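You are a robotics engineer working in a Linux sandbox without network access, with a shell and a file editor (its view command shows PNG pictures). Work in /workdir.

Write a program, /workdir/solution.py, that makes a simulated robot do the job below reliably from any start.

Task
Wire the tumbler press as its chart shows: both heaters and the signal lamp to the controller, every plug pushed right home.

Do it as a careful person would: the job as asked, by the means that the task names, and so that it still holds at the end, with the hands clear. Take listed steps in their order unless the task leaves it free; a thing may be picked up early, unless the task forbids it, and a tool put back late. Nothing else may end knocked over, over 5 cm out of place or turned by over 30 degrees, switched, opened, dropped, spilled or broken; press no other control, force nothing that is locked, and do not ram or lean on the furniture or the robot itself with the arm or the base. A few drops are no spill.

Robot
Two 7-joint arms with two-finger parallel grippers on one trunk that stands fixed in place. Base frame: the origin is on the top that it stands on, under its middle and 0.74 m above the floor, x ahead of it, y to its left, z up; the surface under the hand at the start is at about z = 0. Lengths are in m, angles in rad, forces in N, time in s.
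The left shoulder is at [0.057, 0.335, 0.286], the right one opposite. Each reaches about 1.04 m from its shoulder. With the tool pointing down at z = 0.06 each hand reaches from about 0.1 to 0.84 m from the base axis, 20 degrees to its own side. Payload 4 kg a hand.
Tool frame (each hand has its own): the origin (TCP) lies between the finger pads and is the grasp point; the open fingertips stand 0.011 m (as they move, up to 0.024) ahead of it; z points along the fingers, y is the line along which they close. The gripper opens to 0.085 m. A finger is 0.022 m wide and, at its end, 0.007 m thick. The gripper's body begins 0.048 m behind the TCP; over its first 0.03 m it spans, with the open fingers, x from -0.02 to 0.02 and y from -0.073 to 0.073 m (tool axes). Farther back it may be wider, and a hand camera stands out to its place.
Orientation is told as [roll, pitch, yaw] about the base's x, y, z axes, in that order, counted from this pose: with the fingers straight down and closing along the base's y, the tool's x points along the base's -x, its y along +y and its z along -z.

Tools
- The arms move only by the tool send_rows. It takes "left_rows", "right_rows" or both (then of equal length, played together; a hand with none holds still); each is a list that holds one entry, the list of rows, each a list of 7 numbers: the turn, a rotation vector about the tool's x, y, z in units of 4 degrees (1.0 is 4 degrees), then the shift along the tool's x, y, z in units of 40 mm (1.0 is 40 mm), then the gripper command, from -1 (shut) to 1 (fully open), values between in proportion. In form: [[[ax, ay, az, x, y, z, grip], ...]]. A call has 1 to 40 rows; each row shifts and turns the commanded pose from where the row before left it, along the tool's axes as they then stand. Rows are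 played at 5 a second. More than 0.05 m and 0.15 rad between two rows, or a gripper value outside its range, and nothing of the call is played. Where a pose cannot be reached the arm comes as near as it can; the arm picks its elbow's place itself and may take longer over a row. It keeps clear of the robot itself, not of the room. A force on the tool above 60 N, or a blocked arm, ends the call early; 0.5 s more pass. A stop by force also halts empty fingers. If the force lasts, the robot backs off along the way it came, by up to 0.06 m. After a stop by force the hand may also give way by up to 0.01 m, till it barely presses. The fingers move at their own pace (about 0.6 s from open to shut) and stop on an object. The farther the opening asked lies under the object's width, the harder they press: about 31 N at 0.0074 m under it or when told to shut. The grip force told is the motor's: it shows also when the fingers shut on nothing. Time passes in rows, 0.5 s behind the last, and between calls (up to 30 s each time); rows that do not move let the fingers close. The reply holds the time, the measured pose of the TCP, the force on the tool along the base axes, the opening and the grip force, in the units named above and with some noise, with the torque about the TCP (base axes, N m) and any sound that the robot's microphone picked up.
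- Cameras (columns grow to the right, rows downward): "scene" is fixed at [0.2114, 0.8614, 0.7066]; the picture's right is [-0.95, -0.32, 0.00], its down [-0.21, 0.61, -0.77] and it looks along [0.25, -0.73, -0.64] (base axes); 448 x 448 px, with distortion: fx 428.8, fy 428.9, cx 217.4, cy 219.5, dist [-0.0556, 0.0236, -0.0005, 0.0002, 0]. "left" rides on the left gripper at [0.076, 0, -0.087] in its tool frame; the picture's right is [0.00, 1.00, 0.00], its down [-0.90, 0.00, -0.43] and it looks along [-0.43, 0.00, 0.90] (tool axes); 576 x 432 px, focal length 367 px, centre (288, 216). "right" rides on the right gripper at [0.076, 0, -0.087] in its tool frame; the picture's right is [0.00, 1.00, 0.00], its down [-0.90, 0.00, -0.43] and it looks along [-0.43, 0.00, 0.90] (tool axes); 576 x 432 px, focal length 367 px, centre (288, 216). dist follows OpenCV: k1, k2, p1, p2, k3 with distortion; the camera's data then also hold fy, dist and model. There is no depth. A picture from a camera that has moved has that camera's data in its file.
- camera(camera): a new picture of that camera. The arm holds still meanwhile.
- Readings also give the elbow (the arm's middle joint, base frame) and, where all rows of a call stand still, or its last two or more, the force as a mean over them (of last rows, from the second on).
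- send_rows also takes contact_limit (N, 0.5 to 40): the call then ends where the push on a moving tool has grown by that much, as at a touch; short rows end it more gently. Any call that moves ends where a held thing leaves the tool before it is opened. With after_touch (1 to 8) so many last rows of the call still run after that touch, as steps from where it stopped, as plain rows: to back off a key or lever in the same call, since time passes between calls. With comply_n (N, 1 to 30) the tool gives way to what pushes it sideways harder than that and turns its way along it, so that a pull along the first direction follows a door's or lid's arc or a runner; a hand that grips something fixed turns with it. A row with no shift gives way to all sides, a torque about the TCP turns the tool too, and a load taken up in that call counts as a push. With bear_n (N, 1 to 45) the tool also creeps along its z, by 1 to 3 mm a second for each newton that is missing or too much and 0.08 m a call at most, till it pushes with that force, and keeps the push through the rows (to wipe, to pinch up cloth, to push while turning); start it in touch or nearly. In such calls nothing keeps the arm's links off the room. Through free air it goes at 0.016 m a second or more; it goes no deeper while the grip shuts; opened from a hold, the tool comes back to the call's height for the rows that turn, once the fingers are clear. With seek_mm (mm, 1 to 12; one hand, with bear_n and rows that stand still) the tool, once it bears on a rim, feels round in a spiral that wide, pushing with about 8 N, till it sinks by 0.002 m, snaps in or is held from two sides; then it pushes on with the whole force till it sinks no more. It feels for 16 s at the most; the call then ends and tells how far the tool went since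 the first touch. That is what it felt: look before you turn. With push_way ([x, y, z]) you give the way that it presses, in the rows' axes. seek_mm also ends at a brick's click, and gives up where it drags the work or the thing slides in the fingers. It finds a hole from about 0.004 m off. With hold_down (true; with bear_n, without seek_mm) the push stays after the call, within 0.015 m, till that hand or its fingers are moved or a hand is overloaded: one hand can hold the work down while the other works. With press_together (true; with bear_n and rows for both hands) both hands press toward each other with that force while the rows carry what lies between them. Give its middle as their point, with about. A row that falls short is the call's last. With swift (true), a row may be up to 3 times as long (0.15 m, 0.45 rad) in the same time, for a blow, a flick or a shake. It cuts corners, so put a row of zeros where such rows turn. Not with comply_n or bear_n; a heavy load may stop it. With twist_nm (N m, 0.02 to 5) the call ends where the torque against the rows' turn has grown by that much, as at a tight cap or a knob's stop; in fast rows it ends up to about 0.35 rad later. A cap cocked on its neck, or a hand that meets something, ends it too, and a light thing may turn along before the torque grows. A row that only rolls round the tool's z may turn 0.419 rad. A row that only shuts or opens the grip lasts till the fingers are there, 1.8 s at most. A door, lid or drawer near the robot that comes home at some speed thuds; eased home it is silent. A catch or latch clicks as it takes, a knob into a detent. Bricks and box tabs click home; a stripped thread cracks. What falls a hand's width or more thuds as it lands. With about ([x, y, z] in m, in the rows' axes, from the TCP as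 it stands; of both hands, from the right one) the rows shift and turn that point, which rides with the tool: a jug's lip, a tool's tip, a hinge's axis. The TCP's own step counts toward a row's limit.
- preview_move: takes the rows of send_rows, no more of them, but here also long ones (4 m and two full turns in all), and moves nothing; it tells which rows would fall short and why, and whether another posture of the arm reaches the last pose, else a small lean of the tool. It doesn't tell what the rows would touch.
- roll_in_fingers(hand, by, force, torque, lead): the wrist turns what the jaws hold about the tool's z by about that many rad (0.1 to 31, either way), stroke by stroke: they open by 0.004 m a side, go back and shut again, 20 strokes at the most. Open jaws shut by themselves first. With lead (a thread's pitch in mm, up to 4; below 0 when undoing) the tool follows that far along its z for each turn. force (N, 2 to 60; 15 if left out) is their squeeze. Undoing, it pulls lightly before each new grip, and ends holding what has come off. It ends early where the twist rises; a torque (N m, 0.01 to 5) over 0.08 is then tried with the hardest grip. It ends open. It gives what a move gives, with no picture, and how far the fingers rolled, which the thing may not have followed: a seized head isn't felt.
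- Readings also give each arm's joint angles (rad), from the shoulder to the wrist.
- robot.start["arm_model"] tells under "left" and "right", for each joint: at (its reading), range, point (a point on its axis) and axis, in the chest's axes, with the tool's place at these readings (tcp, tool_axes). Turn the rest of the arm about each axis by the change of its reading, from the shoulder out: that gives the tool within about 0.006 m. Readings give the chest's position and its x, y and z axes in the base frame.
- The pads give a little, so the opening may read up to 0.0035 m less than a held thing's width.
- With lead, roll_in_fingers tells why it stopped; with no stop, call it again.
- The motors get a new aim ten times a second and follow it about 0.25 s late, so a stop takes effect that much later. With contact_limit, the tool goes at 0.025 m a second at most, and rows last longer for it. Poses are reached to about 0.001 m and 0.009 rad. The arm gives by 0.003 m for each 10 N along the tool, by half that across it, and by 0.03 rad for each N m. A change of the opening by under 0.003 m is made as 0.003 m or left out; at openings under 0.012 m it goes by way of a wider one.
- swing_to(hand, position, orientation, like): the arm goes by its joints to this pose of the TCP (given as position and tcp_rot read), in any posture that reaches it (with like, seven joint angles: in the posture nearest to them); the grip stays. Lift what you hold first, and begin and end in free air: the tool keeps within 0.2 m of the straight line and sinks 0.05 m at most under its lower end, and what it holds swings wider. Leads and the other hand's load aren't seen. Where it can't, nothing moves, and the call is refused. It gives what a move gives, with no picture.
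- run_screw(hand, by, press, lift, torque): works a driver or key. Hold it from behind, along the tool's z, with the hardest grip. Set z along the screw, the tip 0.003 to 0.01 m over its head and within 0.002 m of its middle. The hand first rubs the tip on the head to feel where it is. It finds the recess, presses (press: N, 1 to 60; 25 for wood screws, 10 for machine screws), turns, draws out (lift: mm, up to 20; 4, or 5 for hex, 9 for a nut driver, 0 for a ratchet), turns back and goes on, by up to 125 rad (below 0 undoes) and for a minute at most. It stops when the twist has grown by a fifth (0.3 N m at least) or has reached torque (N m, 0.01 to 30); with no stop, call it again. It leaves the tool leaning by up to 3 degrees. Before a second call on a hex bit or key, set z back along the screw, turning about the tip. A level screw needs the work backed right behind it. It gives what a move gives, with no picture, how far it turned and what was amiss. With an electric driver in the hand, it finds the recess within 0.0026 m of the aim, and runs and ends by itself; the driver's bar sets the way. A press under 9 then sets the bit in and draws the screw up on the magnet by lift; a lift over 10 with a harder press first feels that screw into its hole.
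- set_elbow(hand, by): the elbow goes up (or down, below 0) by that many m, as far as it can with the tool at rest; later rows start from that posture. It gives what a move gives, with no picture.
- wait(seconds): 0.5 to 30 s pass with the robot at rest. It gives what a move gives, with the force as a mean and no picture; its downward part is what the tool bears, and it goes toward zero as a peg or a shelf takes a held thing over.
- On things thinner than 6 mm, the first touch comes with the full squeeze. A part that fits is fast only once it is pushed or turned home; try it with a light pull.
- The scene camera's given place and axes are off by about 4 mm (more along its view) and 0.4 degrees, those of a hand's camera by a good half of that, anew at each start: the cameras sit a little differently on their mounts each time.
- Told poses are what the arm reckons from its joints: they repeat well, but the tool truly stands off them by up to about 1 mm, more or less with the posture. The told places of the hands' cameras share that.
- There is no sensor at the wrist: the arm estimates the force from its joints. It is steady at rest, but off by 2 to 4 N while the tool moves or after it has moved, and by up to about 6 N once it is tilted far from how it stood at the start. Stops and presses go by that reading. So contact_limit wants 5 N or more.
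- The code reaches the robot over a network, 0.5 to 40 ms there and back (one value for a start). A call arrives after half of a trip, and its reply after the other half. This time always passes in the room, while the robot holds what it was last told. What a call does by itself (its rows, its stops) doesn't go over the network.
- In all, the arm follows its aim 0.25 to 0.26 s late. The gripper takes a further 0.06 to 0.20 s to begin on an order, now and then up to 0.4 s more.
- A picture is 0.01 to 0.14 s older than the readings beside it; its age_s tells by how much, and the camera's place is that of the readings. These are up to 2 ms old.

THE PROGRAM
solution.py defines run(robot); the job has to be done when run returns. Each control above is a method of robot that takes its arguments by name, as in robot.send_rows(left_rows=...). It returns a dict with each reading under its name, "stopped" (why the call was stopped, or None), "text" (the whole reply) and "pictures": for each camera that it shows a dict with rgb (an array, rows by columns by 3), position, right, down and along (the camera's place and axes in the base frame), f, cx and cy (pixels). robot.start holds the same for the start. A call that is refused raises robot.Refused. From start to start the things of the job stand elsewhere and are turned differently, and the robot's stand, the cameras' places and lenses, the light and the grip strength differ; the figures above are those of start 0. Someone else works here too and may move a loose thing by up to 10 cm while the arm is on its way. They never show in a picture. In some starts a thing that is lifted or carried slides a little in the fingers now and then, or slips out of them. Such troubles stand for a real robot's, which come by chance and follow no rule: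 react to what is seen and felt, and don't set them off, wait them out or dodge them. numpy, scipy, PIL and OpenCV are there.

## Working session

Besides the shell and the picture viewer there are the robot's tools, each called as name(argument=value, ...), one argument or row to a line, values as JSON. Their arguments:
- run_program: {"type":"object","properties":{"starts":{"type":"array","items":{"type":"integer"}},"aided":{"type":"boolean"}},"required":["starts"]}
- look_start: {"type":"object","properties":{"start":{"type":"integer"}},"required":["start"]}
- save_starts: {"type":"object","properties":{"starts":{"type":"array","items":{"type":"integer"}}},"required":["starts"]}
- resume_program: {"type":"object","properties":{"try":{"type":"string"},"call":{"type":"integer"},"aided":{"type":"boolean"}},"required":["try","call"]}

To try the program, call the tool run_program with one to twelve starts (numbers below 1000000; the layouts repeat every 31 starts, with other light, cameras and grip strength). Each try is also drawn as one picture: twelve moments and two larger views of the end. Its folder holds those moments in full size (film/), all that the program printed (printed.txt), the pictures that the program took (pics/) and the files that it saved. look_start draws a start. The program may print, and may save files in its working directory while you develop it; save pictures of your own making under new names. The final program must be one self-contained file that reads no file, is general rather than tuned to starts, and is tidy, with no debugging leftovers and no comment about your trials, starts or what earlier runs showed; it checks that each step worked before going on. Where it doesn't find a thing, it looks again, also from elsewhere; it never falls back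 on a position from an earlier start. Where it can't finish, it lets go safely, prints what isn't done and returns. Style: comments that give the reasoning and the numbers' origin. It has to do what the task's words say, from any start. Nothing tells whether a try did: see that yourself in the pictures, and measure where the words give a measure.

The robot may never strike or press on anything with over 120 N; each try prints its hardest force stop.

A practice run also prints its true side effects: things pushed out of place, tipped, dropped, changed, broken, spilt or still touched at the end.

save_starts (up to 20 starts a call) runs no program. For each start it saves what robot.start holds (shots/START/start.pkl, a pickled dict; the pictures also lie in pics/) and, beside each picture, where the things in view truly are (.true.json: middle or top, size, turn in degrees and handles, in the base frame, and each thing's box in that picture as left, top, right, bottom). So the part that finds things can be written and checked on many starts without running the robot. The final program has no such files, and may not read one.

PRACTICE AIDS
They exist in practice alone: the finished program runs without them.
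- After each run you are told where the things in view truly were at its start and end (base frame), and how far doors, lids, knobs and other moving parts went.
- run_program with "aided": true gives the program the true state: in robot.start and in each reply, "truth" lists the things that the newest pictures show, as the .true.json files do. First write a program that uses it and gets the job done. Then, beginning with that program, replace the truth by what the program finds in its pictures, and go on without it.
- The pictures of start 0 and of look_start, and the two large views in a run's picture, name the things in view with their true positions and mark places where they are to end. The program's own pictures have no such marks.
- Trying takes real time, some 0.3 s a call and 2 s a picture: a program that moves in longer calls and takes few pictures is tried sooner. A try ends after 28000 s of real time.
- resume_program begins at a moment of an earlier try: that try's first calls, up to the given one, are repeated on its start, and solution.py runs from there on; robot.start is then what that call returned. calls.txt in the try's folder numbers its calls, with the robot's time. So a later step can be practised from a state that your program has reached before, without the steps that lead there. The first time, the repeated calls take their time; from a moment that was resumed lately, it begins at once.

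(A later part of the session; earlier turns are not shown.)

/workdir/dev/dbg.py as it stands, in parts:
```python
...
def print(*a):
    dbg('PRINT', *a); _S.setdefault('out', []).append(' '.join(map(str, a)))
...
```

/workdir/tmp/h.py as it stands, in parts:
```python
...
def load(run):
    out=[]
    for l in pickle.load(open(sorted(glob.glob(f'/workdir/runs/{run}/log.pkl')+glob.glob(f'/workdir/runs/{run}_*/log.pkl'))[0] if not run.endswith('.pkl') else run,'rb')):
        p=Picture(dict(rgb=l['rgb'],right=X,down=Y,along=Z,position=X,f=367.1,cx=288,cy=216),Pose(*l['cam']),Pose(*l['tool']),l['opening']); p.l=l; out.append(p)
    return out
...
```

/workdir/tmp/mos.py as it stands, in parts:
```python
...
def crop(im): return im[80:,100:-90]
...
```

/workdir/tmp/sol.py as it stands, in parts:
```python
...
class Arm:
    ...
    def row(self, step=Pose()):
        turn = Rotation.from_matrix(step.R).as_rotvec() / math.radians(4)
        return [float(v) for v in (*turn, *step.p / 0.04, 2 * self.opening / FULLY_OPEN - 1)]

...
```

run_program(
  starts=[224,225,226,227,228,229,230,231,235,241,232,240],
  aided=false,
)

```text
start 224: the program ran to its end; ended at 1007 s after 555 calls; force stops 0; side effects: none; picture: runs/044_start224/film.png
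truly, at the start (base frame, m): heater lead middle [0.578, -0.033, 0.004]; heater plug middle [0.715, -0.161, 0.008], turned -133.0 degrees; heater plug middle [0.442, 0.095, 0.008], turned 47.0 degrees; probe lead middle [0.668, -0.161, 0.003]; probe plug middle [0.808, -0.288, 0.006], turned -132.0 degrees; probe plug middle [0.528, -0.034, 0.006], turned 48.0 degrees; lamp lead middle [0.578, 0.027, 0.003]; lamp plug middle [0.713, -0.101, 0.006], turned -134.0 degrees; lamp plug middle [0.443, 0.156, 0.006], turned 46.0 degrees; heater lead middle [0.331, 0.184, 0.004]; heater plug middle [0.412, 0.016, 0.008], turned -154.0 degrees; heater plug middle [0.249, 0.352, 0.008], turned 26.0 degrees; probe lead middle [0.447, 0.189, 0.003]; probe plug middle [0.588, 0.062, 0.007], turned -132.0 degrees; probe plug middle [0.307, 0.315, 0.007], turned 48.0 degrees
truly, at the end (base frame, m): heater lead middle [0.598, -0.107, 0.025]; heater plug middle [0.605, -0.24, 0.045], turned 134.0 degrees; heater plug middle [0.48, -0.115, 0.045], turned 135.0 degrees; probe lead middle [0.565, -0.071, 0.024]; probe plug middle [0.565, -0.203, 0.045], turned 135.0 degrees; probe plug middle [0.445, -0.083, 0.045], turned 135.0 degrees; lamp lead middle [0.397, 0.09, 0.023]; lamp plug middle [0.412, -0.046, 0.045], turned 137.0 degrees; lamp plug middle [0.275, 0.091, 0.045], turned 135.0 degrees; heater lead middle [0.339, 0.125, 0.027]; heater plug middle [0.378, -0.013, 0.045], turned 135.0 degrees; heater plug middle [0.195, 0.171, 0.045], turned 135.0 degrees; probe lead middle [0.302, 0.155, 0.035]; probe plug middle [0.343, 0.019, 0.045], turned 134.0 degrees; probe plug middle [0.155, 0.207, 0.045], turned 134.0 degrees
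controller HEAT A: a finger has come down on something
All ten plugs are home.

start 225: the program ran to its end; ended at 909 s after 508 calls; force stops 0; side effects: none; picture: runs/044_start225/film.png
truly, at the start (base frame, m): heater lead middle [0.627, -0.222, 0.004]; heater plug middle [0.758, -0.355, 0.008], turned -136.0 degrees; heater plug middle [0.497, -0.088, 0.008], turned 44.0 degrees; probe lead middle [0.7, -0.187, 0.003]; probe plug middle [0.84, -0.315, 0.006], turned -133.0 degrees; probe plug middle [0.562, -0.058, 0.006], turned 47.0 degrees; lamp lead middle [0.618, -0.019, 0.003]; lamp plug middle [0.745, -0.156, 0.006], turned -137.0 degrees; lamp plug middle [0.498, 0.125, 0.006], turned 37.0 degrees; heater lead middle [0.331, 0.11, 0.004]; heater plug middle [0.457, -0.028, 0.008], turned -138.0 degrees; heater plug middle [0.205, 0.248, 0.008], turned 42.0 degrees; probe lead middle [0.403, 0.18, 0.003]; probe plug middle [0.528, 0.039, 0.007], turned -135.0 degrees; probe plug middle [0.278, 0.322, 0.007], turned 42.0 degrees
truly, at the end (base frame, m): heater lead middle [0.634, -0.142, 0.026]; heater plug middle [0.64, -0.275, 0.045], turned 134.0 degrees; heater plug middle [0.516, -0.15, 0.045], turned 135.0 degrees; probe lead middle [0.599, -0.106, 0.024]; probe plug middle [0.6, -0.238, 0.045], turned 135.0 degrees; probe plug middle [0.48, -0.118, 0.045], turned 135.0 degrees; lamp lead middle [0.433, 0.054, 0.024]; lamp plug middle [0.448, -0.082, 0.045], turned 135.0 degrees; lamp plug middle [0.31, 0.056, 0.045], turned 135.0 degrees; heater lead middle [0.375, 0.089, 0.029]; heater plug middle [0.414, -0.049, 0.045], turned 135.0 degrees; heater plug middle [0.23, 0.135, 0.045], turned 134.0 degrees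; probe lead middle [0.339, 0.123, 0.031]; probe plug middle [0.378, -0.016, 0.045], turned 135.0 degrees; probe plug middle [0.19, 0.172, 0.045], turned 134.0 degrees
All ten plugs are home.

start 226: the program ran to its end; ended at 859 s after 481 calls; force stops 0; side effects: none; picture: runs/044_start226/film.png
truly, at the start (base frame, m): heater lead middle [0.554, -0.224, 0.004]; heater plug middle [0.666, -0.373, 0.008], turned -143.0 degrees; heater plug middle [0.441, -0.075, 0.008], turned 37.0 degrees; probe lead middle [0.591, -0.117, 0.003]; probe plug middle [0.707, -0.265, 0.006], turned -142.0 degrees; probe plug middle [0.475, 0.033, 0.006], turned 38.0 degrees; lamp lead middle [0.516, 0.022, 0.003]; lamp plug middle [0.651, -0.107, 0.006], turned -134.0 degrees; lamp plug middle [0.381, 0.15, 0.006], turned 46.0 degrees; heater lead middle [0.257, 0.13, 0.005]; heater plug middle [0.376, -0.013, 0.008], turned -139.0 degrees; heater plug middle [0.135, 0.272, 0.008], turned 40.0 degrees; probe lead middle [0.298, 0.079, 0.003]; probe plug middle [0.458, -0.021, 0.007], turned -122.0 degrees; probe plug middle [0.138, 0.18, 0.007], turned 58.0 degrees
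truly, at the end (base frame, m): heater lead middle [0.597, -0.176, 0.027]; heater plug middle [0.605, -0.31, 0.045], turned 136.0 degrees; heater plug middle [0.48, -0.186, 0.045], turned 135.0 degrees; probe lead middle [0.562, -0.14, 0.026]; probe plug middle [0.565, -0.274, 0.045], turned 135.0 degrees; probe plug middle [0.445, -0.153, 0.045], turned 136.0 degrees; lamp lead middle [0.399, 0.017, 0.023]; lamp plug middle [0.413, -0.118, 0.045], turned 133.0 degrees; lamp plug middle [0.275, 0.02, 0.045], turned 133.0 degrees; heater lead middle [0.34, 0.053, 0.028]; heater plug middle [0.378, -0.084, 0.045], turned 135.0 degrees; heater plug middle [0.195, 0.1, 0.045], turned 133.0 degrees; probe lead middle [0.302, 0.089, 0.03]; probe plug middle [0.343, -0.052, 0.045], turned 135.0 degrees; probe plug middle [0.155, 0.137, 0.045], turned 135.0 degrees
All ten plugs are home.

start 227: the program ran to its end; ended at 928 s after 510 calls; force stops 0; side effects: none; picture: runs/044_start227/film.png
truly, at the start (base frame, m): heater lead middle [0.556, -0.171, 0.004]; heater plug middle [0.661, -0.325, 0.008], turned -146.0 degrees; heater plug middle [0.451, -0.017, 0.008], turned 34.0 degrees; probe lead middle [0.663, -0.106, 0.003]; probe plug middle [0.786, -0.249, 0.006], turned -139.0 degrees; probe plug middle [0.54, 0.038, 0.006], turned 41.0 degrees; lamp lead middle [0.483, 0.071, 0.003]; lamp plug middle [0.618, -0.057, 0.006], turned -134.0 degrees; lamp plug middle [0.348, 0.2, 0.006], turned 46.0 degrees; heater lead middle [0.302, 0.03, 0.004]; heater plug middle [0.443, -0.093, 0.008], turned -131.0 degrees; heater plug middle [0.161, 0.152, 0.008], turned 49.0 degrees; probe lead middle [0.324, 0.17, 0.003]; probe plug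 middle [0.463, 0.043, 0.007], turned -132.0 degrees; probe plug middle [0.185, 0.298, 0.007], turned 48.0 degrees
truly, at the end (base frame, m): heater lead middle [0.598, -0.176, 0.026]; heater plug middle [0.604, -0.31, 0.045], turned 137.0 degrees; heater plug middle [0.481, -0.186, 0.045], turned 133.0 degrees; probe lead middle [0.564, -0.141, 0.025]; probe plug middle [0.565, -0.274, 0.045], turned 134.0 degrees; probe plug middle [0.445, -0.154, 0.045], turned 134.0 degrees; lamp lead middle [0.398, 0.019, 0.024]; lamp plug middle [0.412, -0.118, 0.045], turned 135.0 degrees; lamp plug middle [0.275, 0.02, 0.045], turned 134.0 degrees; heater lead middle [0.342, 0.053, 0.029]; heater plug middle [0.379, -0.084, 0.045], turned 135.0 degrees; heater plug middle [0.195, 0.099, 0.045], turned 132.0 degrees; probe lead middle [0.303, 0.088, 0.031]; probe plug middle [0.343, -0.052, 0.045], turned 134.0 degrees; probe plug middle [0.155, 0.136, 0.045], turned 135.0 degrees
All ten plugs are home.

start 228: the program ran to its end; ended at 1103 s after 599 calls; force stops 0; side effects: none; picture: runs/044_start228/film.png
truly, at the start (base frame, m): heater lead middle [0.277, -0.11, 0.004]; heater plug middle [0.121, -0.212, 0.008], turned 123.0 degrees; heater plug middle [0.433, -0.008, 0.008], turned -57.0 degrees; probe lead middle [0.145, -0.165, 0.003]; probe plug middle [0.001, -0.289, 0.006], turned 127.0 degrees; probe plug middle [0.283, -0.035, 0.006], turned -48.0 degrees; lamp lead middle [0.496, -0.049, 0.003]; lamp plug middle [0.349, -0.164, 0.006], turned 128.0 degrees; lamp plug middle [0.643, 0.066, 0.006], turned -52.0 degrees; heater lead middle [0.591, 0.083, 0.004]; heater plug middle [0.451, -0.038, 0.008], turned 127.0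 degrees; heater plug middle [0.723, 0.215, 0.008], turned -44.0 degrees; probe lead middle [0.614, 0.208, 0.003]; probe plug middle [0.501, 0.056, 0.007], turned 144.0 degrees; probe plug middle [0.726, 0.36, 0.007], turned -36.0 degrees
truly, at the end (base frame, m): heater lead middle [0.247, -0.175, 0.028]; heater plug middle [0.114, -0.181, 0.045], turned 44.0 degrees; heater plug middle [0.239, -0.056, 0.045], turned 45.0 degrees; probe lead middle [0.278, -0.142, 0.027]; probe plug middle [0.151, -0.141, 0.045], turned 45.0 degrees; probe plug middle [0.271, -0.02, 0.045], turned 45.0 degrees; lamp lead middle [0.445, 0.04, 0.028]; lamp plug middle [0.306, 0.012, 0.045], turned 45.0 degrees; lamp plug middle [0.445, 0.15, 0.045], turned 47.0 degrees; heater lead middle [0.479, 0.083, 0.033]; heater plug middle [0.34, 0.046, 0.045], turned 45.0 degrees; heater plug middle [0.524, 0.229, 0.045], turned 45.0 degrees; probe lead middle [0.511, 0.122, 0.028]; probe plug middle [0.373, 0.081, 0.045], turned 45.0 degrees; probe plug middle [0.561, 0.269, 0.045], turned 45.0 degrees
controller PROBE A: the fingers closed to 35.7 mm
All ten plugs are home.

start 229: the program ran to its end; ended at 1272 s after 660 calls; force stops 0; side effects: none; picture: runs/044_start229/film.png
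truly, at the start (base frame, m): heater lead middle [0.217, -0.108, 0.004]; heater plug middle [0.074, -0.229, 0.008], turned 130.0 degrees; heater plug middle [0.359, 0.012, 0.008], turned -50.0 degrees; probe lead middle [0.322, -0.154, 0.004]; probe plug middle [0.209, -0.305, 0.006], turned 142.0 degrees; probe plug middle [0.438, -0.004, 0.006], turned -43.0 degrees; lamp lead middle [0.444, -0.055, 0.003]; lamp plug middle [0.311, -0.181, 0.006], turned 141.0 degrees; lamp plug middle [0.584, 0.066, 0.006], turned -48.0 degrees; heater lead middle [0.543, 0.198, 0.004]; heater plug middle [0.423, 0.055, 0.008], turned 141.0 degrees; heater plug middle [0.677, 0.323, 0.008], turned -55.0 degrees; probe lead middle [0.644, 0.331, 0.003]; probe plug middle [0.511, 0.196, 0.007], turned 134.0 degrees; probe plug middle [0.774, 0.467, 0.007], turned -44.0 degrees
truly, at the end (base frame, m): heater lead middle [0.318, -0.103, 0.028]; heater plug middle [0.185, -0.11, 0.045], turned 46.0 degrees; heater plug middle [0.309, 0.014, 0.045], turned 45.0 degrees; probe lead middle [0.355, -0.07, 0.027]; probe plug middle [0.221, -0.07, 0.045], turned 45.0 degrees; probe plug middle [0.342, 0.05, 0.045], turned 46.0 degrees; lamp lead middle [0.507, 0.088, 0.022]; lamp plug middle [0.377, 0.081, 0.045], turned 43.0 degrees; lamp plug middle [0.515, 0.219, 0.045], turned 42.0 degrees; heater lead middle [0.548, 0.156, 0.027]; heater plug middle [0.411, 0.116, 0.045], turned 45.0 degrees; heater plug middle [0.595, 0.3, 0.045], turned 45.0 degrees; probe lead middle [0.585, 0.192, 0.029]; probe plug middle [0.443, 0.152, 0.045], turned 45.0 degrees; probe plug middle [0.631, 0.34, 0.045], turned 44.0 degrees
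controller PROBE A: carrying ended early: stopped in row 1 (left hand): the held thing left the tool; the commanded pose is now the measured one
heater A PROBE: the plug sits badly in the fingers
All ten plugs are home.

start 230: the program ran to its end; ended at 1159 s after 633 calls; force stops 0; side effects: none; picture: runs/044_start230/film.png
truly, at the start (base frame, m): heater lead middle [0.512, -0.175, 0.004]; heater plug middle [0.661, -0.287, 0.008], turned -126.0 degrees; heater plug middle [0.368, -0.054, 0.008], turned 47.0 degrees; probe lead middle [0.629, -0.284, 0.003]; probe plug middle [0.758, -0.422, 0.006], turned -137.0 degrees; probe plug middle [0.501, -0.145, 0.006], turned 43.0 degrees; lamp lead middle [0.48, 0.02, 0.003]; lamp plug middle [0.639, -0.077, 0.006], turned -121.0 degrees; lamp plug middle [0.321, 0.117, 0.006], turned 59.0 degrees; heater lead middle [0.275, 0.089, 0.004]; heater plug middle [0.418, -0.031, 0.008], turned -130.0 degrees; heater plug middle [0.132, 0.209, 0.008], turned 50.0 degrees; probe lead middle [0.418, 0.123, 0.003]; probe plug middle [0.57, 0.011, 0.007], turned -126.0 degrees; probe plug middle [0.265, 0.235, 0.007], turned 54.0 degrees
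truly, at the end (base frame, m): heater lead middle [0.599, -0.177, 0.029]; heater plug middle [0.605, -0.31, 0.045], turned 134.0 degrees; heater plug middle [0.48, -0.186, 0.045], turned 135.0 degrees; probe lead middle [0.568, -0.185, 0.027]; probe plug middle [0.565, -0.273, 0.045], turned 136.0 degrees; probe plug middle [0.445, -0.153, 0.045], turned -44.0 degrees; lamp lead middle [0.398, 0.018, 0.023]; lamp plug middle [0.413, -0.118, 0.045], turned 135.0 degrees; lamp plug middle [0.275, 0.02, 0.045], turned 135.0 degrees; heater lead middle [0.341, 0.054, 0.03]; heater plug middle [0.378, -0.084, 0.045], turned 136.0 degrees; heater plug middle [0.195, 0.1, 0.045], turned 133.0 degrees; probe lead middle [0.304, 0.089, 0.034]; probe plug middle [0.343, -0.052, 0.045], turned 135.0 degrees; probe plug middle [0.155, 0.136, 0.045], turned 135.0 degrees
controller HEAT B: a cable lies across the plug
All ten plugs are home.

start 231: the program ran to its end; ended at 941 s after 526 calls; force stops 0; side effects: none; picture: runs/044_start231/film.png
truly, at the start (base frame, m): heater lead middle [0.291, -0.188, 0.004]; heater plug middle [0.226, -0.36, 0.008], turned 167.0 degrees; heater plug middle [0.395, -0.032, 0.008], turned -40.0 degrees; probe lead middle [0.22, -0.23, 0.003]; probe plug middle [0.112, -0.385, 0.006], turned 149.0 degrees; probe plug middle [0.327, -0.075, 0.006], turned -38.0 degrees; lamp lead middle [0.464, -0.152, 0.003]; lamp plug middle [0.348, -0.298, 0.006], turned 141.0 degrees; lamp plug middle [0.58, -0.006, 0.006], turned -39.0 degrees; heater lead middle [0.586, 0.059, 0.004]; heater plug middle [0.434, -0.05, 0.008], turned 126.0 degrees; heater plug middle [0.737, 0.168, 0.008], turned -54.0 degrees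; probe lead middle [0.664, 0.225, 0.003]; probe plug middle [0.568, 0.063, 0.007], turned 149.0 degrees; probe plug middle [0.76, 0.388, 0.007], turned -31.0 degrees
truly, at the end (base frame, m): heater lead middle [0.319, -0.172, 0.026]; heater plug middle [0.185, -0.18, 0.045], turned 46.0 degrees; heater plug middle [0.309, -0.056, 0.045], turned 45.0 degrees; probe lead middle [0.353, -0.141, 0.025]; probe plug middle [0.221, -0.141, 0.045], turned 45.0 degrees; probe plug middle [0.342, -0.02, 0.045], turned 46.0 degrees; lamp lead middle [0.514, 0.026, 0.026]; lamp plug middle [0.377, 0.011, 0.045], turned 45.0 degrees; lamp plug middle [0.515, 0.149, 0.045], turned 44.0 degrees; heater lead middle [0.55, 0.084, 0.032]; heater plug middle [0.411, 0.046, 0.045], turned 46.0 degrees; heater plug middle [0.595, 0.229, 0.046], turned 45.0 degrees; probe lead middle [0.583, 0.122, 0.029]; probe plug middle [0.444, 0.081, 0.045], turned 46.0 degrees; probe plug middle [0.632, 0.269, 0.045], turned 45.0 degrees
All ten plugs are home.

start 235: the program ran to its end; ended at 921 s after 512 calls; force stops 0; side effects: none; picture: runs/044_start235/film.png
truly, at the start (base frame, m): heater lead middle [0.251, -0.088, 0.004]; heater plug middle [0.087, -0.178, 0.008], turned 119.0 degrees; heater plug middle [0.415, 0.001, 0.008], turned -61.0 degrees; probe lead middle [0.334, -0.175, 0.003]; probe plug middle [0.22, -0.326, 0.006], turned 143.0 degrees; probe plug middle [0.449, -0.025, 0.006], turned -37.0 degrees; lamp lead middle [0.574, 0.026, 0.003]; lamp plug middle [0.46, -0.121, 0.006], turned 142.0 degrees; lamp plug middle [0.689, 0.173, 0.006], turned -38.0 degrees; heater lead middle [0.639, 0.182, 0.006]; heater plug middle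 [0.522, 0.036, 0.008], turned 141.0 degrees; heater plug middle [0.755, 0.33, 0.008], turned -36.0 degrees; probe lead middle [0.687, 0.28, 0.003]; probe plug middle [0.579, 0.132, 0.006], turned 138.0 degrees; probe plug middle [0.787, 0.438, 0.007], turned -34.0 degrees
truly, at the end (base frame, m): heater lead middle [0.318, -0.103, 0.026]; heater plug middle [0.185, -0.11, 0.045], turned 45.0 degrees; heater plug middle [0.309, 0.014, 0.045], turned 44.0 degrees; probe lead middle [0.354, -0.069, 0.024]; probe plug middle [0.221, -0.07, 0.045], turned 45.0 degrees; probe plug middle [0.342, 0.05, 0.045], turned 45.0 degrees; lamp lead middle [0.514, 0.097, 0.025]; lamp plug middle [0.377, 0.082, 0.045], turned 45.0 degrees; lamp plug middle [0.515, 0.22, 0.045], turned 45.0 degrees; heater lead middle [0.549, 0.154, 0.031]; heater plug middle [0.411, 0.117, 0.045], turned 45.0 degrees; heater plug middle [0.595, 0.3, 0.045], turned 44.0 degrees; probe lead middle [0.582, 0.193, 0.028]; probe plug middle [0.444, 0.152, 0.045], turned 45.0 degrees; probe plug middle [0.631, 0.34, 0.045], turned 44.0 degrees
All ten plugs are home.

start 241: the program ran to its end; ended at 1317 s after 701 calls; force stops 0; side effects: none; picture: runs/044_start241/film.png
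truly, at the start (base frame, m): heater lead middle [0.59, -0.212, 0.004]; heater plug middle [0.71, -0.356, 0.008], turned -141.0 degrees; heater plug middle [0.474, -0.065, 0.008], turned 34.0 degrees; probe lead middle [0.581, -0.274, 0.003]; probe plug middle [0.715, -0.407, 0.006], turned -135.0 degrees; probe plug middle [0.449, -0.139, 0.006], turned 45.0 degrees; lamp lead middle [0.486, -0.048, 0.003]; lamp plug middle [0.614, -0.183, 0.006], turned -138.0 degrees; lamp plug middle [0.352, 0.079, 0.007], turned 53.0 degrees; heater lead middle [0.201, 0.115, 0.004]; heater plug middle [0.332, -0.017, 0.008], turned -135.0 degrees; probe lead middle [0.301, 0.172, 0.003]; probe plug middle [0.403, 0.016, 0.006], turned -149.0 degrees
truly, at the end (base frame, m): heater lead middle [0.6, -0.177, 0.03]; heater plug middle [0.605, -0.31, 0.045], turned 134.0 degrees; heater plug middle [0.481, -0.186, 0.045], turned 134.0 degrees; probe lead middle [0.561, -0.141, 0.024]; probe plug middle [0.565, -0.273, 0.045], turned 136.0 degrees; probe plug middle [0.445, -0.154, 0.045], turned 134.0 degrees; lamp lead middle [0.398, 0.018, 0.024]; lamp plug middle [0.413, -0.118, 0.045], turned 135.0 degrees; lamp plug middle [0.275, 0.02, 0.045], turned 134.0 degrees; heater lead middle [0.34, 0.054, 0.03]; heater plug middle [0.379, -0.084, 0.045], turned 135.0 degrees; heater plug middle [0.195, 0.1, 0.045], turned 135.0 degrees; probe lead middle [0.301, 0.087, 0.026]; probe plug middle [0.343, -0.051, 0.045], turned 136.0 degrees; probe plug middle [0.155, 0.136, 0.045], turned 135.0 degrees
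controller PROBE A: the fingers closed to 35.7 mm
controller HEAT A: a finger has come down on something
controller HEAT A: a finger has come down on something
controller HEAT A: a finger has come down on something
All ten plugs are home.

start 232: the program ran to its end; ended at 971 s after 540 calls; force stops 0; side effects: none; picture: runs/044_start232/film.png
truly, at the start (base frame, m): heater lead middle [0.622, -0.164, 0.004]; heater plug middle [0.771, -0.274, 0.008], turned -123.0 degrees; heater plug middle [0.489, -0.031, 0.008], turned 39.0 degrees; probe lead middle [0.662, -0.132, 0.003]; probe plug middle [0.816, -0.242, 0.006], turned -125.0 degrees; probe plug middle [0.519, -0.007, 0.006], turned 44.0 degrees; lamp lead middle [0.425, -0.035, 0.003]; lamp plug middle [0.575, -0.147, 0.006], turned -126.0 degrees; lamp plug middle [0.276, 0.076, 0.006], turned 54.0 degrees; heater lead middle [0.247, 0.133, 0.004]; heater plug middle [0.393, 0.018, 0.008], turned -128.0 degrees; heater plug middle [0.1, 0.249, 0.008], turned 52.0 degrees; probe lead middle [0.293, 0.186, 0.003]; probe plug middle [0.446, 0.076, 0.007], turned -126.0 degrees; probe plug middle [0.139, 0.297, 0.007], turned 54.0 degrees
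truly, at the end (base frame, m): heater lead middle [0.597, -0.176, 0.026]; heater plug middle [0.605, -0.31, 0.045], turned 136.0 degrees; heater plug middle [0.48, -0.186, 0.045], turned 135.0 degrees; probe lead middle [0.563, -0.14, 0.026]; probe plug middle [0.565, -0.273, 0.045], turned 136.0 degrees; probe plug middle [0.445, -0.153, 0.045], turned 135.0 degrees; lamp lead middle [0.396, 0.017, 0.023]; lamp plug middle [0.413, -0.117, 0.045], turned 136.0 degrees; lamp plug middle [0.275, 0.02, 0.045], turned 135.0 degrees; heater lead middle [0.341, 0.055, 0.032]; heater plug middle [0.378, -0.084, 0.045], turned 135.0 degrees; heater plug middle [0.195, 0.1, 0.045], turned 135.0 degrees; probe lead middle [0.304, 0.089, 0.035]; probe plug middle [0.343, -0.052, 0.045], turned 135.0 degrees; probe plug middle [0.155, 0.136, 0.045], turned 135.0 degrees
All ten plugs are home.

start 240: the program ran to its end; ended at 924 s after 520 calls; force stops 0; side effects: none; picture: runs/044_start240/film.png
truly, at the start (base frame, m): heater lead middle [0.666, -0.209, 0.004]; heater plug middle [0.807, -0.331, 0.008], turned -131.0 degrees; heater plug middle [0.524, -0.087, 0.008], turned 49.0 degrees; probe lead middle [0.704, -0.133, 0.003]; probe plug middle [0.842, -0.263, 0.006], turned -134.0 degrees; probe plug middle [0.568, -0.002, 0.006], turned 46.0 degrees; lamp lead middle [0.591, 0.032, 0.003]; lamp plug middle [0.733, -0.089, 0.006], turned -130.0 degrees; lamp plug middle [0.448, 0.153, 0.006], turned 50.0 degrees; heater lead middle [0.328, 0.086, 0.004]; heater plug middle [0.464, -0.041, 0.008], turned -133.0 degrees; heater plug middle [0.191, 0.213, 0.008], turned 47.0 degrees; probe lead middle [0.364, 0.201, 0.003]; probe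 plug middle [0.475, 0.048, 0.007], turned -144.0 degrees; probe plug middle [0.254, 0.354, 0.007], turned 36.0 degrees
truly, at the end (base frame, m): heater lead middle [0.668, -0.177, 0.026]; heater plug middle [0.676, -0.31, 0.045], turned 134.0 degrees; heater plug middle [0.551, -0.186, 0.045], turned 135.0 degrees; probe lead middle [0.634, -0.141, 0.024]; probe plug middle [0.636, -0.273, 0.045], turned 136.0 degrees; probe plug middle [0.516, -0.154, 0.045], turned 134.0 degrees; lamp lead middle [0.471, 0.018, 0.025]; lamp plug middle [0.483, -0.118, 0.045], turned 135.0 degrees; lamp plug middle [0.347, 0.02, 0.045], turned 131.0 degrees; heater lead middle [0.41, 0.054, 0.03]; heater plug middle [0.449, -0.084, 0.045], turned 135.0 degrees; heater plug middle [0.265, 0.1, 0.045], turned 135.0 degrees; probe lead middle [0.374, 0.089, 0.032]; probe plug middle [0.414, -0.052, 0.045], turned 134.0 degrees; probe plug middle [0.226, 0.136, 0.045], turned 135.0 degrees
All ten plugs are home.
```

```bash
cd /workdir; python3 - <<'E'
import glob,json,numpy as np,cv2
ims=[]
for run,pl in (('044_start240',[0.3455,0.02,0.045]),('039_start209',[0.3455,0.02,0.045])):
    fs=sorted(glob.glob(f'runs/{run}/pics/*.png'))[-4:]; row=[]
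    for f in fs:
        c=json.load(open(f[:-3]+'json')); d=np.array(pl)-c['position']; z=d@c['along']; u=c['cx']+c['f']*(d@c['right'])/z; v=c['cy']+c['f']*(d@c['down'])/z
        if 45<u<530:
            im=cv2.imread(f)[int(v)-50:int(v)+45,int(u)-45:int(u)+45]; im=cv2.resize(im,None,fx=5,fy=5,interpolation=cv2.INTER_CUBIC); cv2.putText(im,run+' '+f[-13:-10],(3,20),0,0.7,(0,160,0),2); row.append(im)
    ims+=row[:2]
cv2.imwrite('tmp/m.png',np.hstack(ims))
E
```

```text
(no output)
```

View /workdir/tmp/m.png

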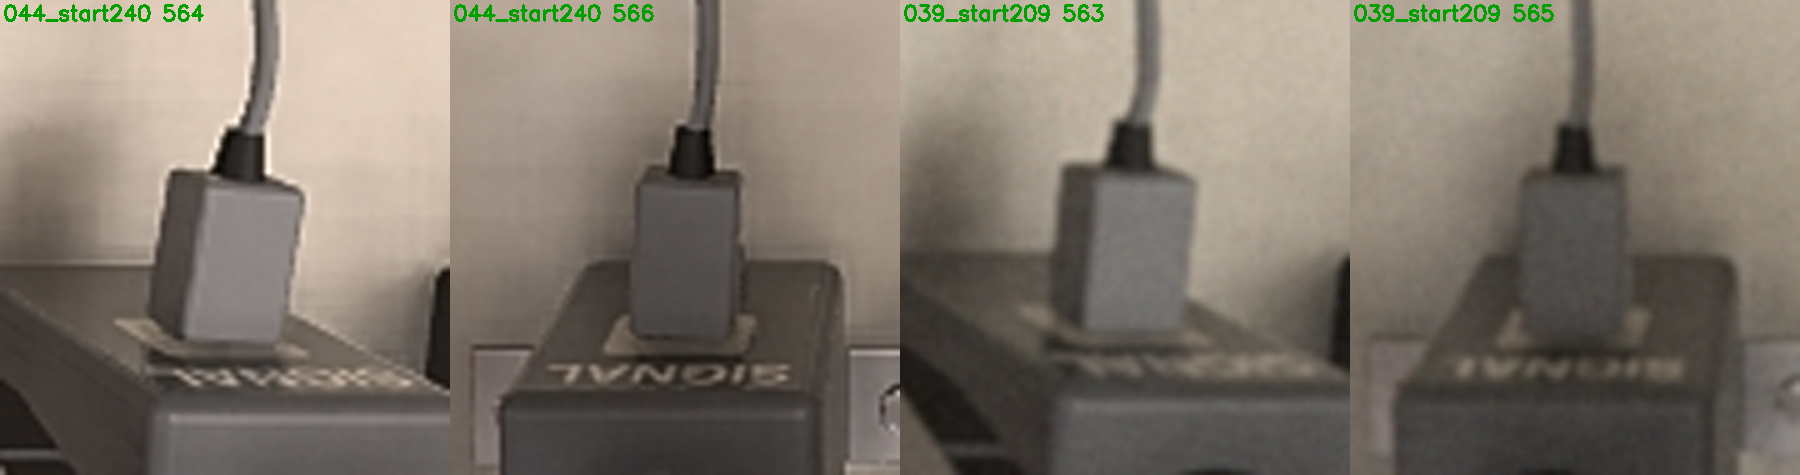

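```bash
cd /workdir && python3 - <<'E'
import glob,re
from PIL import Image
ds=sorted(glob.glob('runs/04[34]_*')); w,h=420,170; m=Image.new('RGB',(4*w,12*h))
for j,d in enumerate(ds):
    fs=sorted(glob.glob(d+'/pics/*.png'))[-3:-1]
    for i,f in enumerate(fs): m.paste(Image.open(f).convert('RGB').crop((0,90,576,323)).resize((w,h),Image.LANCZOS),(w*(i+2*(j//12)),h*(j%12)))
m.save('tmp/m.png'); print(len(ds))
E
cmp solution.py runs/044_start240/solution.py && cmp solution.py runs/043_start212/solution.py && echo same; grep -n -E "open\(|pickle|import os|dbg|DEV|truth" solution.py; grep -n "print(" solution.py
```

```text
24
same
1685:                print(f"{socket.name}: {trouble}")
1705:            print(f"{socket.name}: {trouble}")
1734:                print(trouble)
1745:        print(trouble)
1747:    print("Not done: " + ", ".join(missing) if missing else "All ten plugs are home.")
```

View /workdir/tmp/m.png

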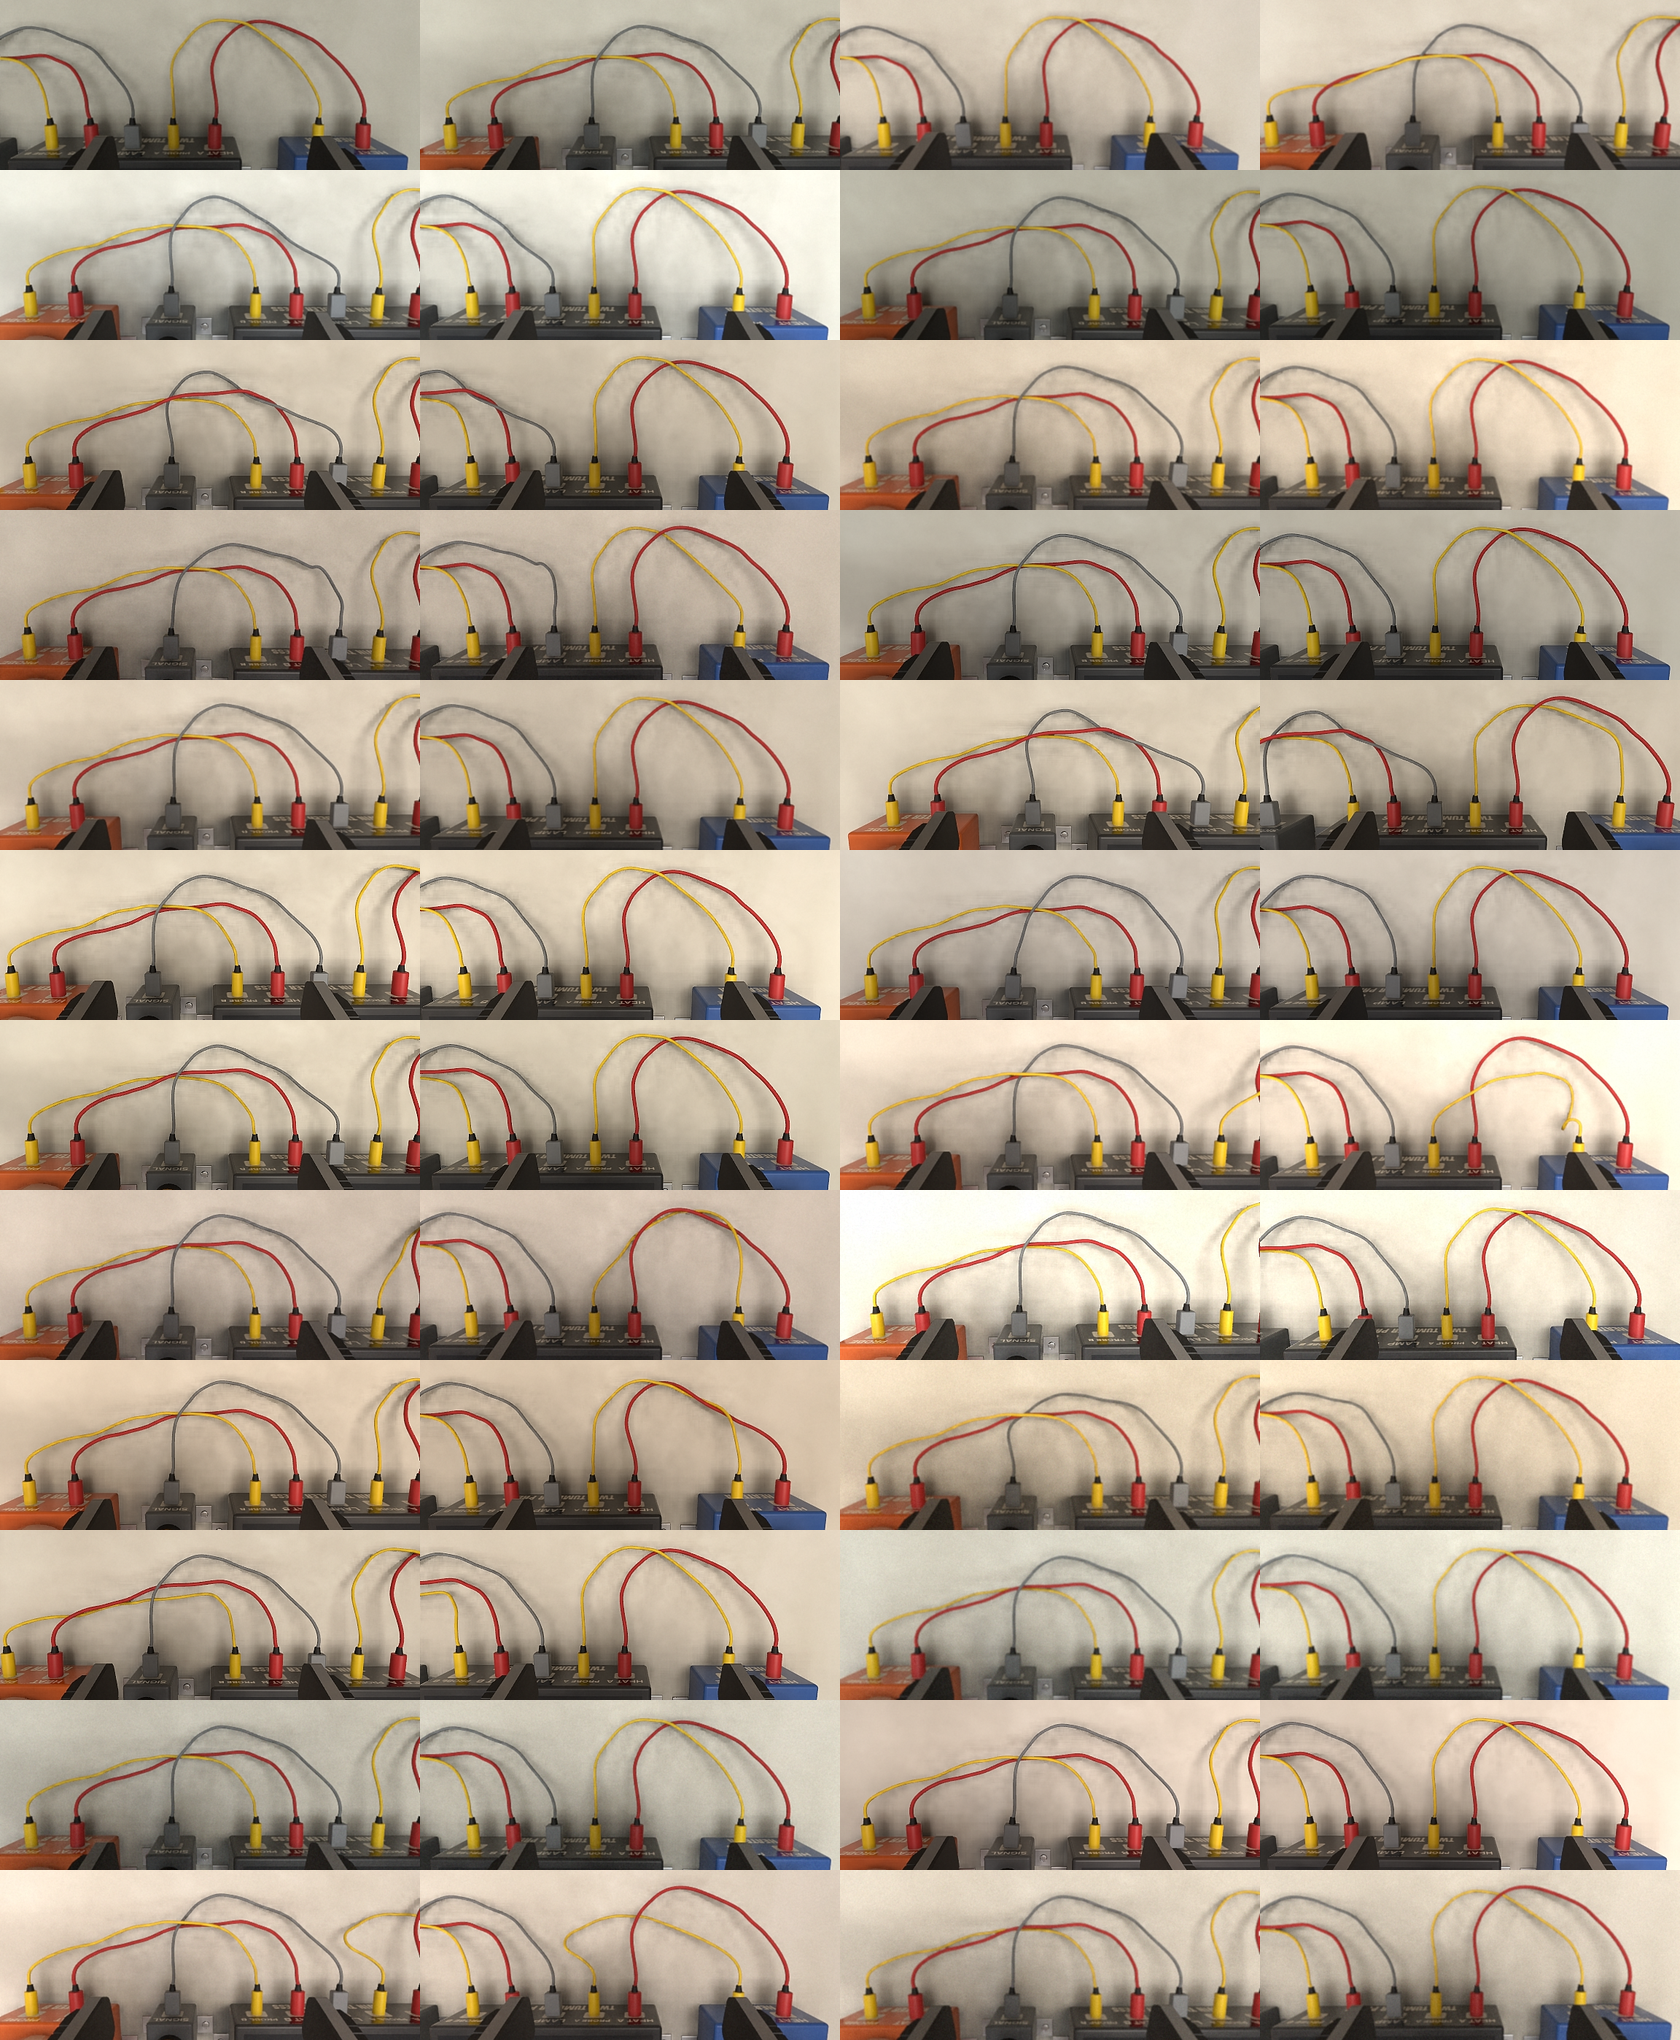

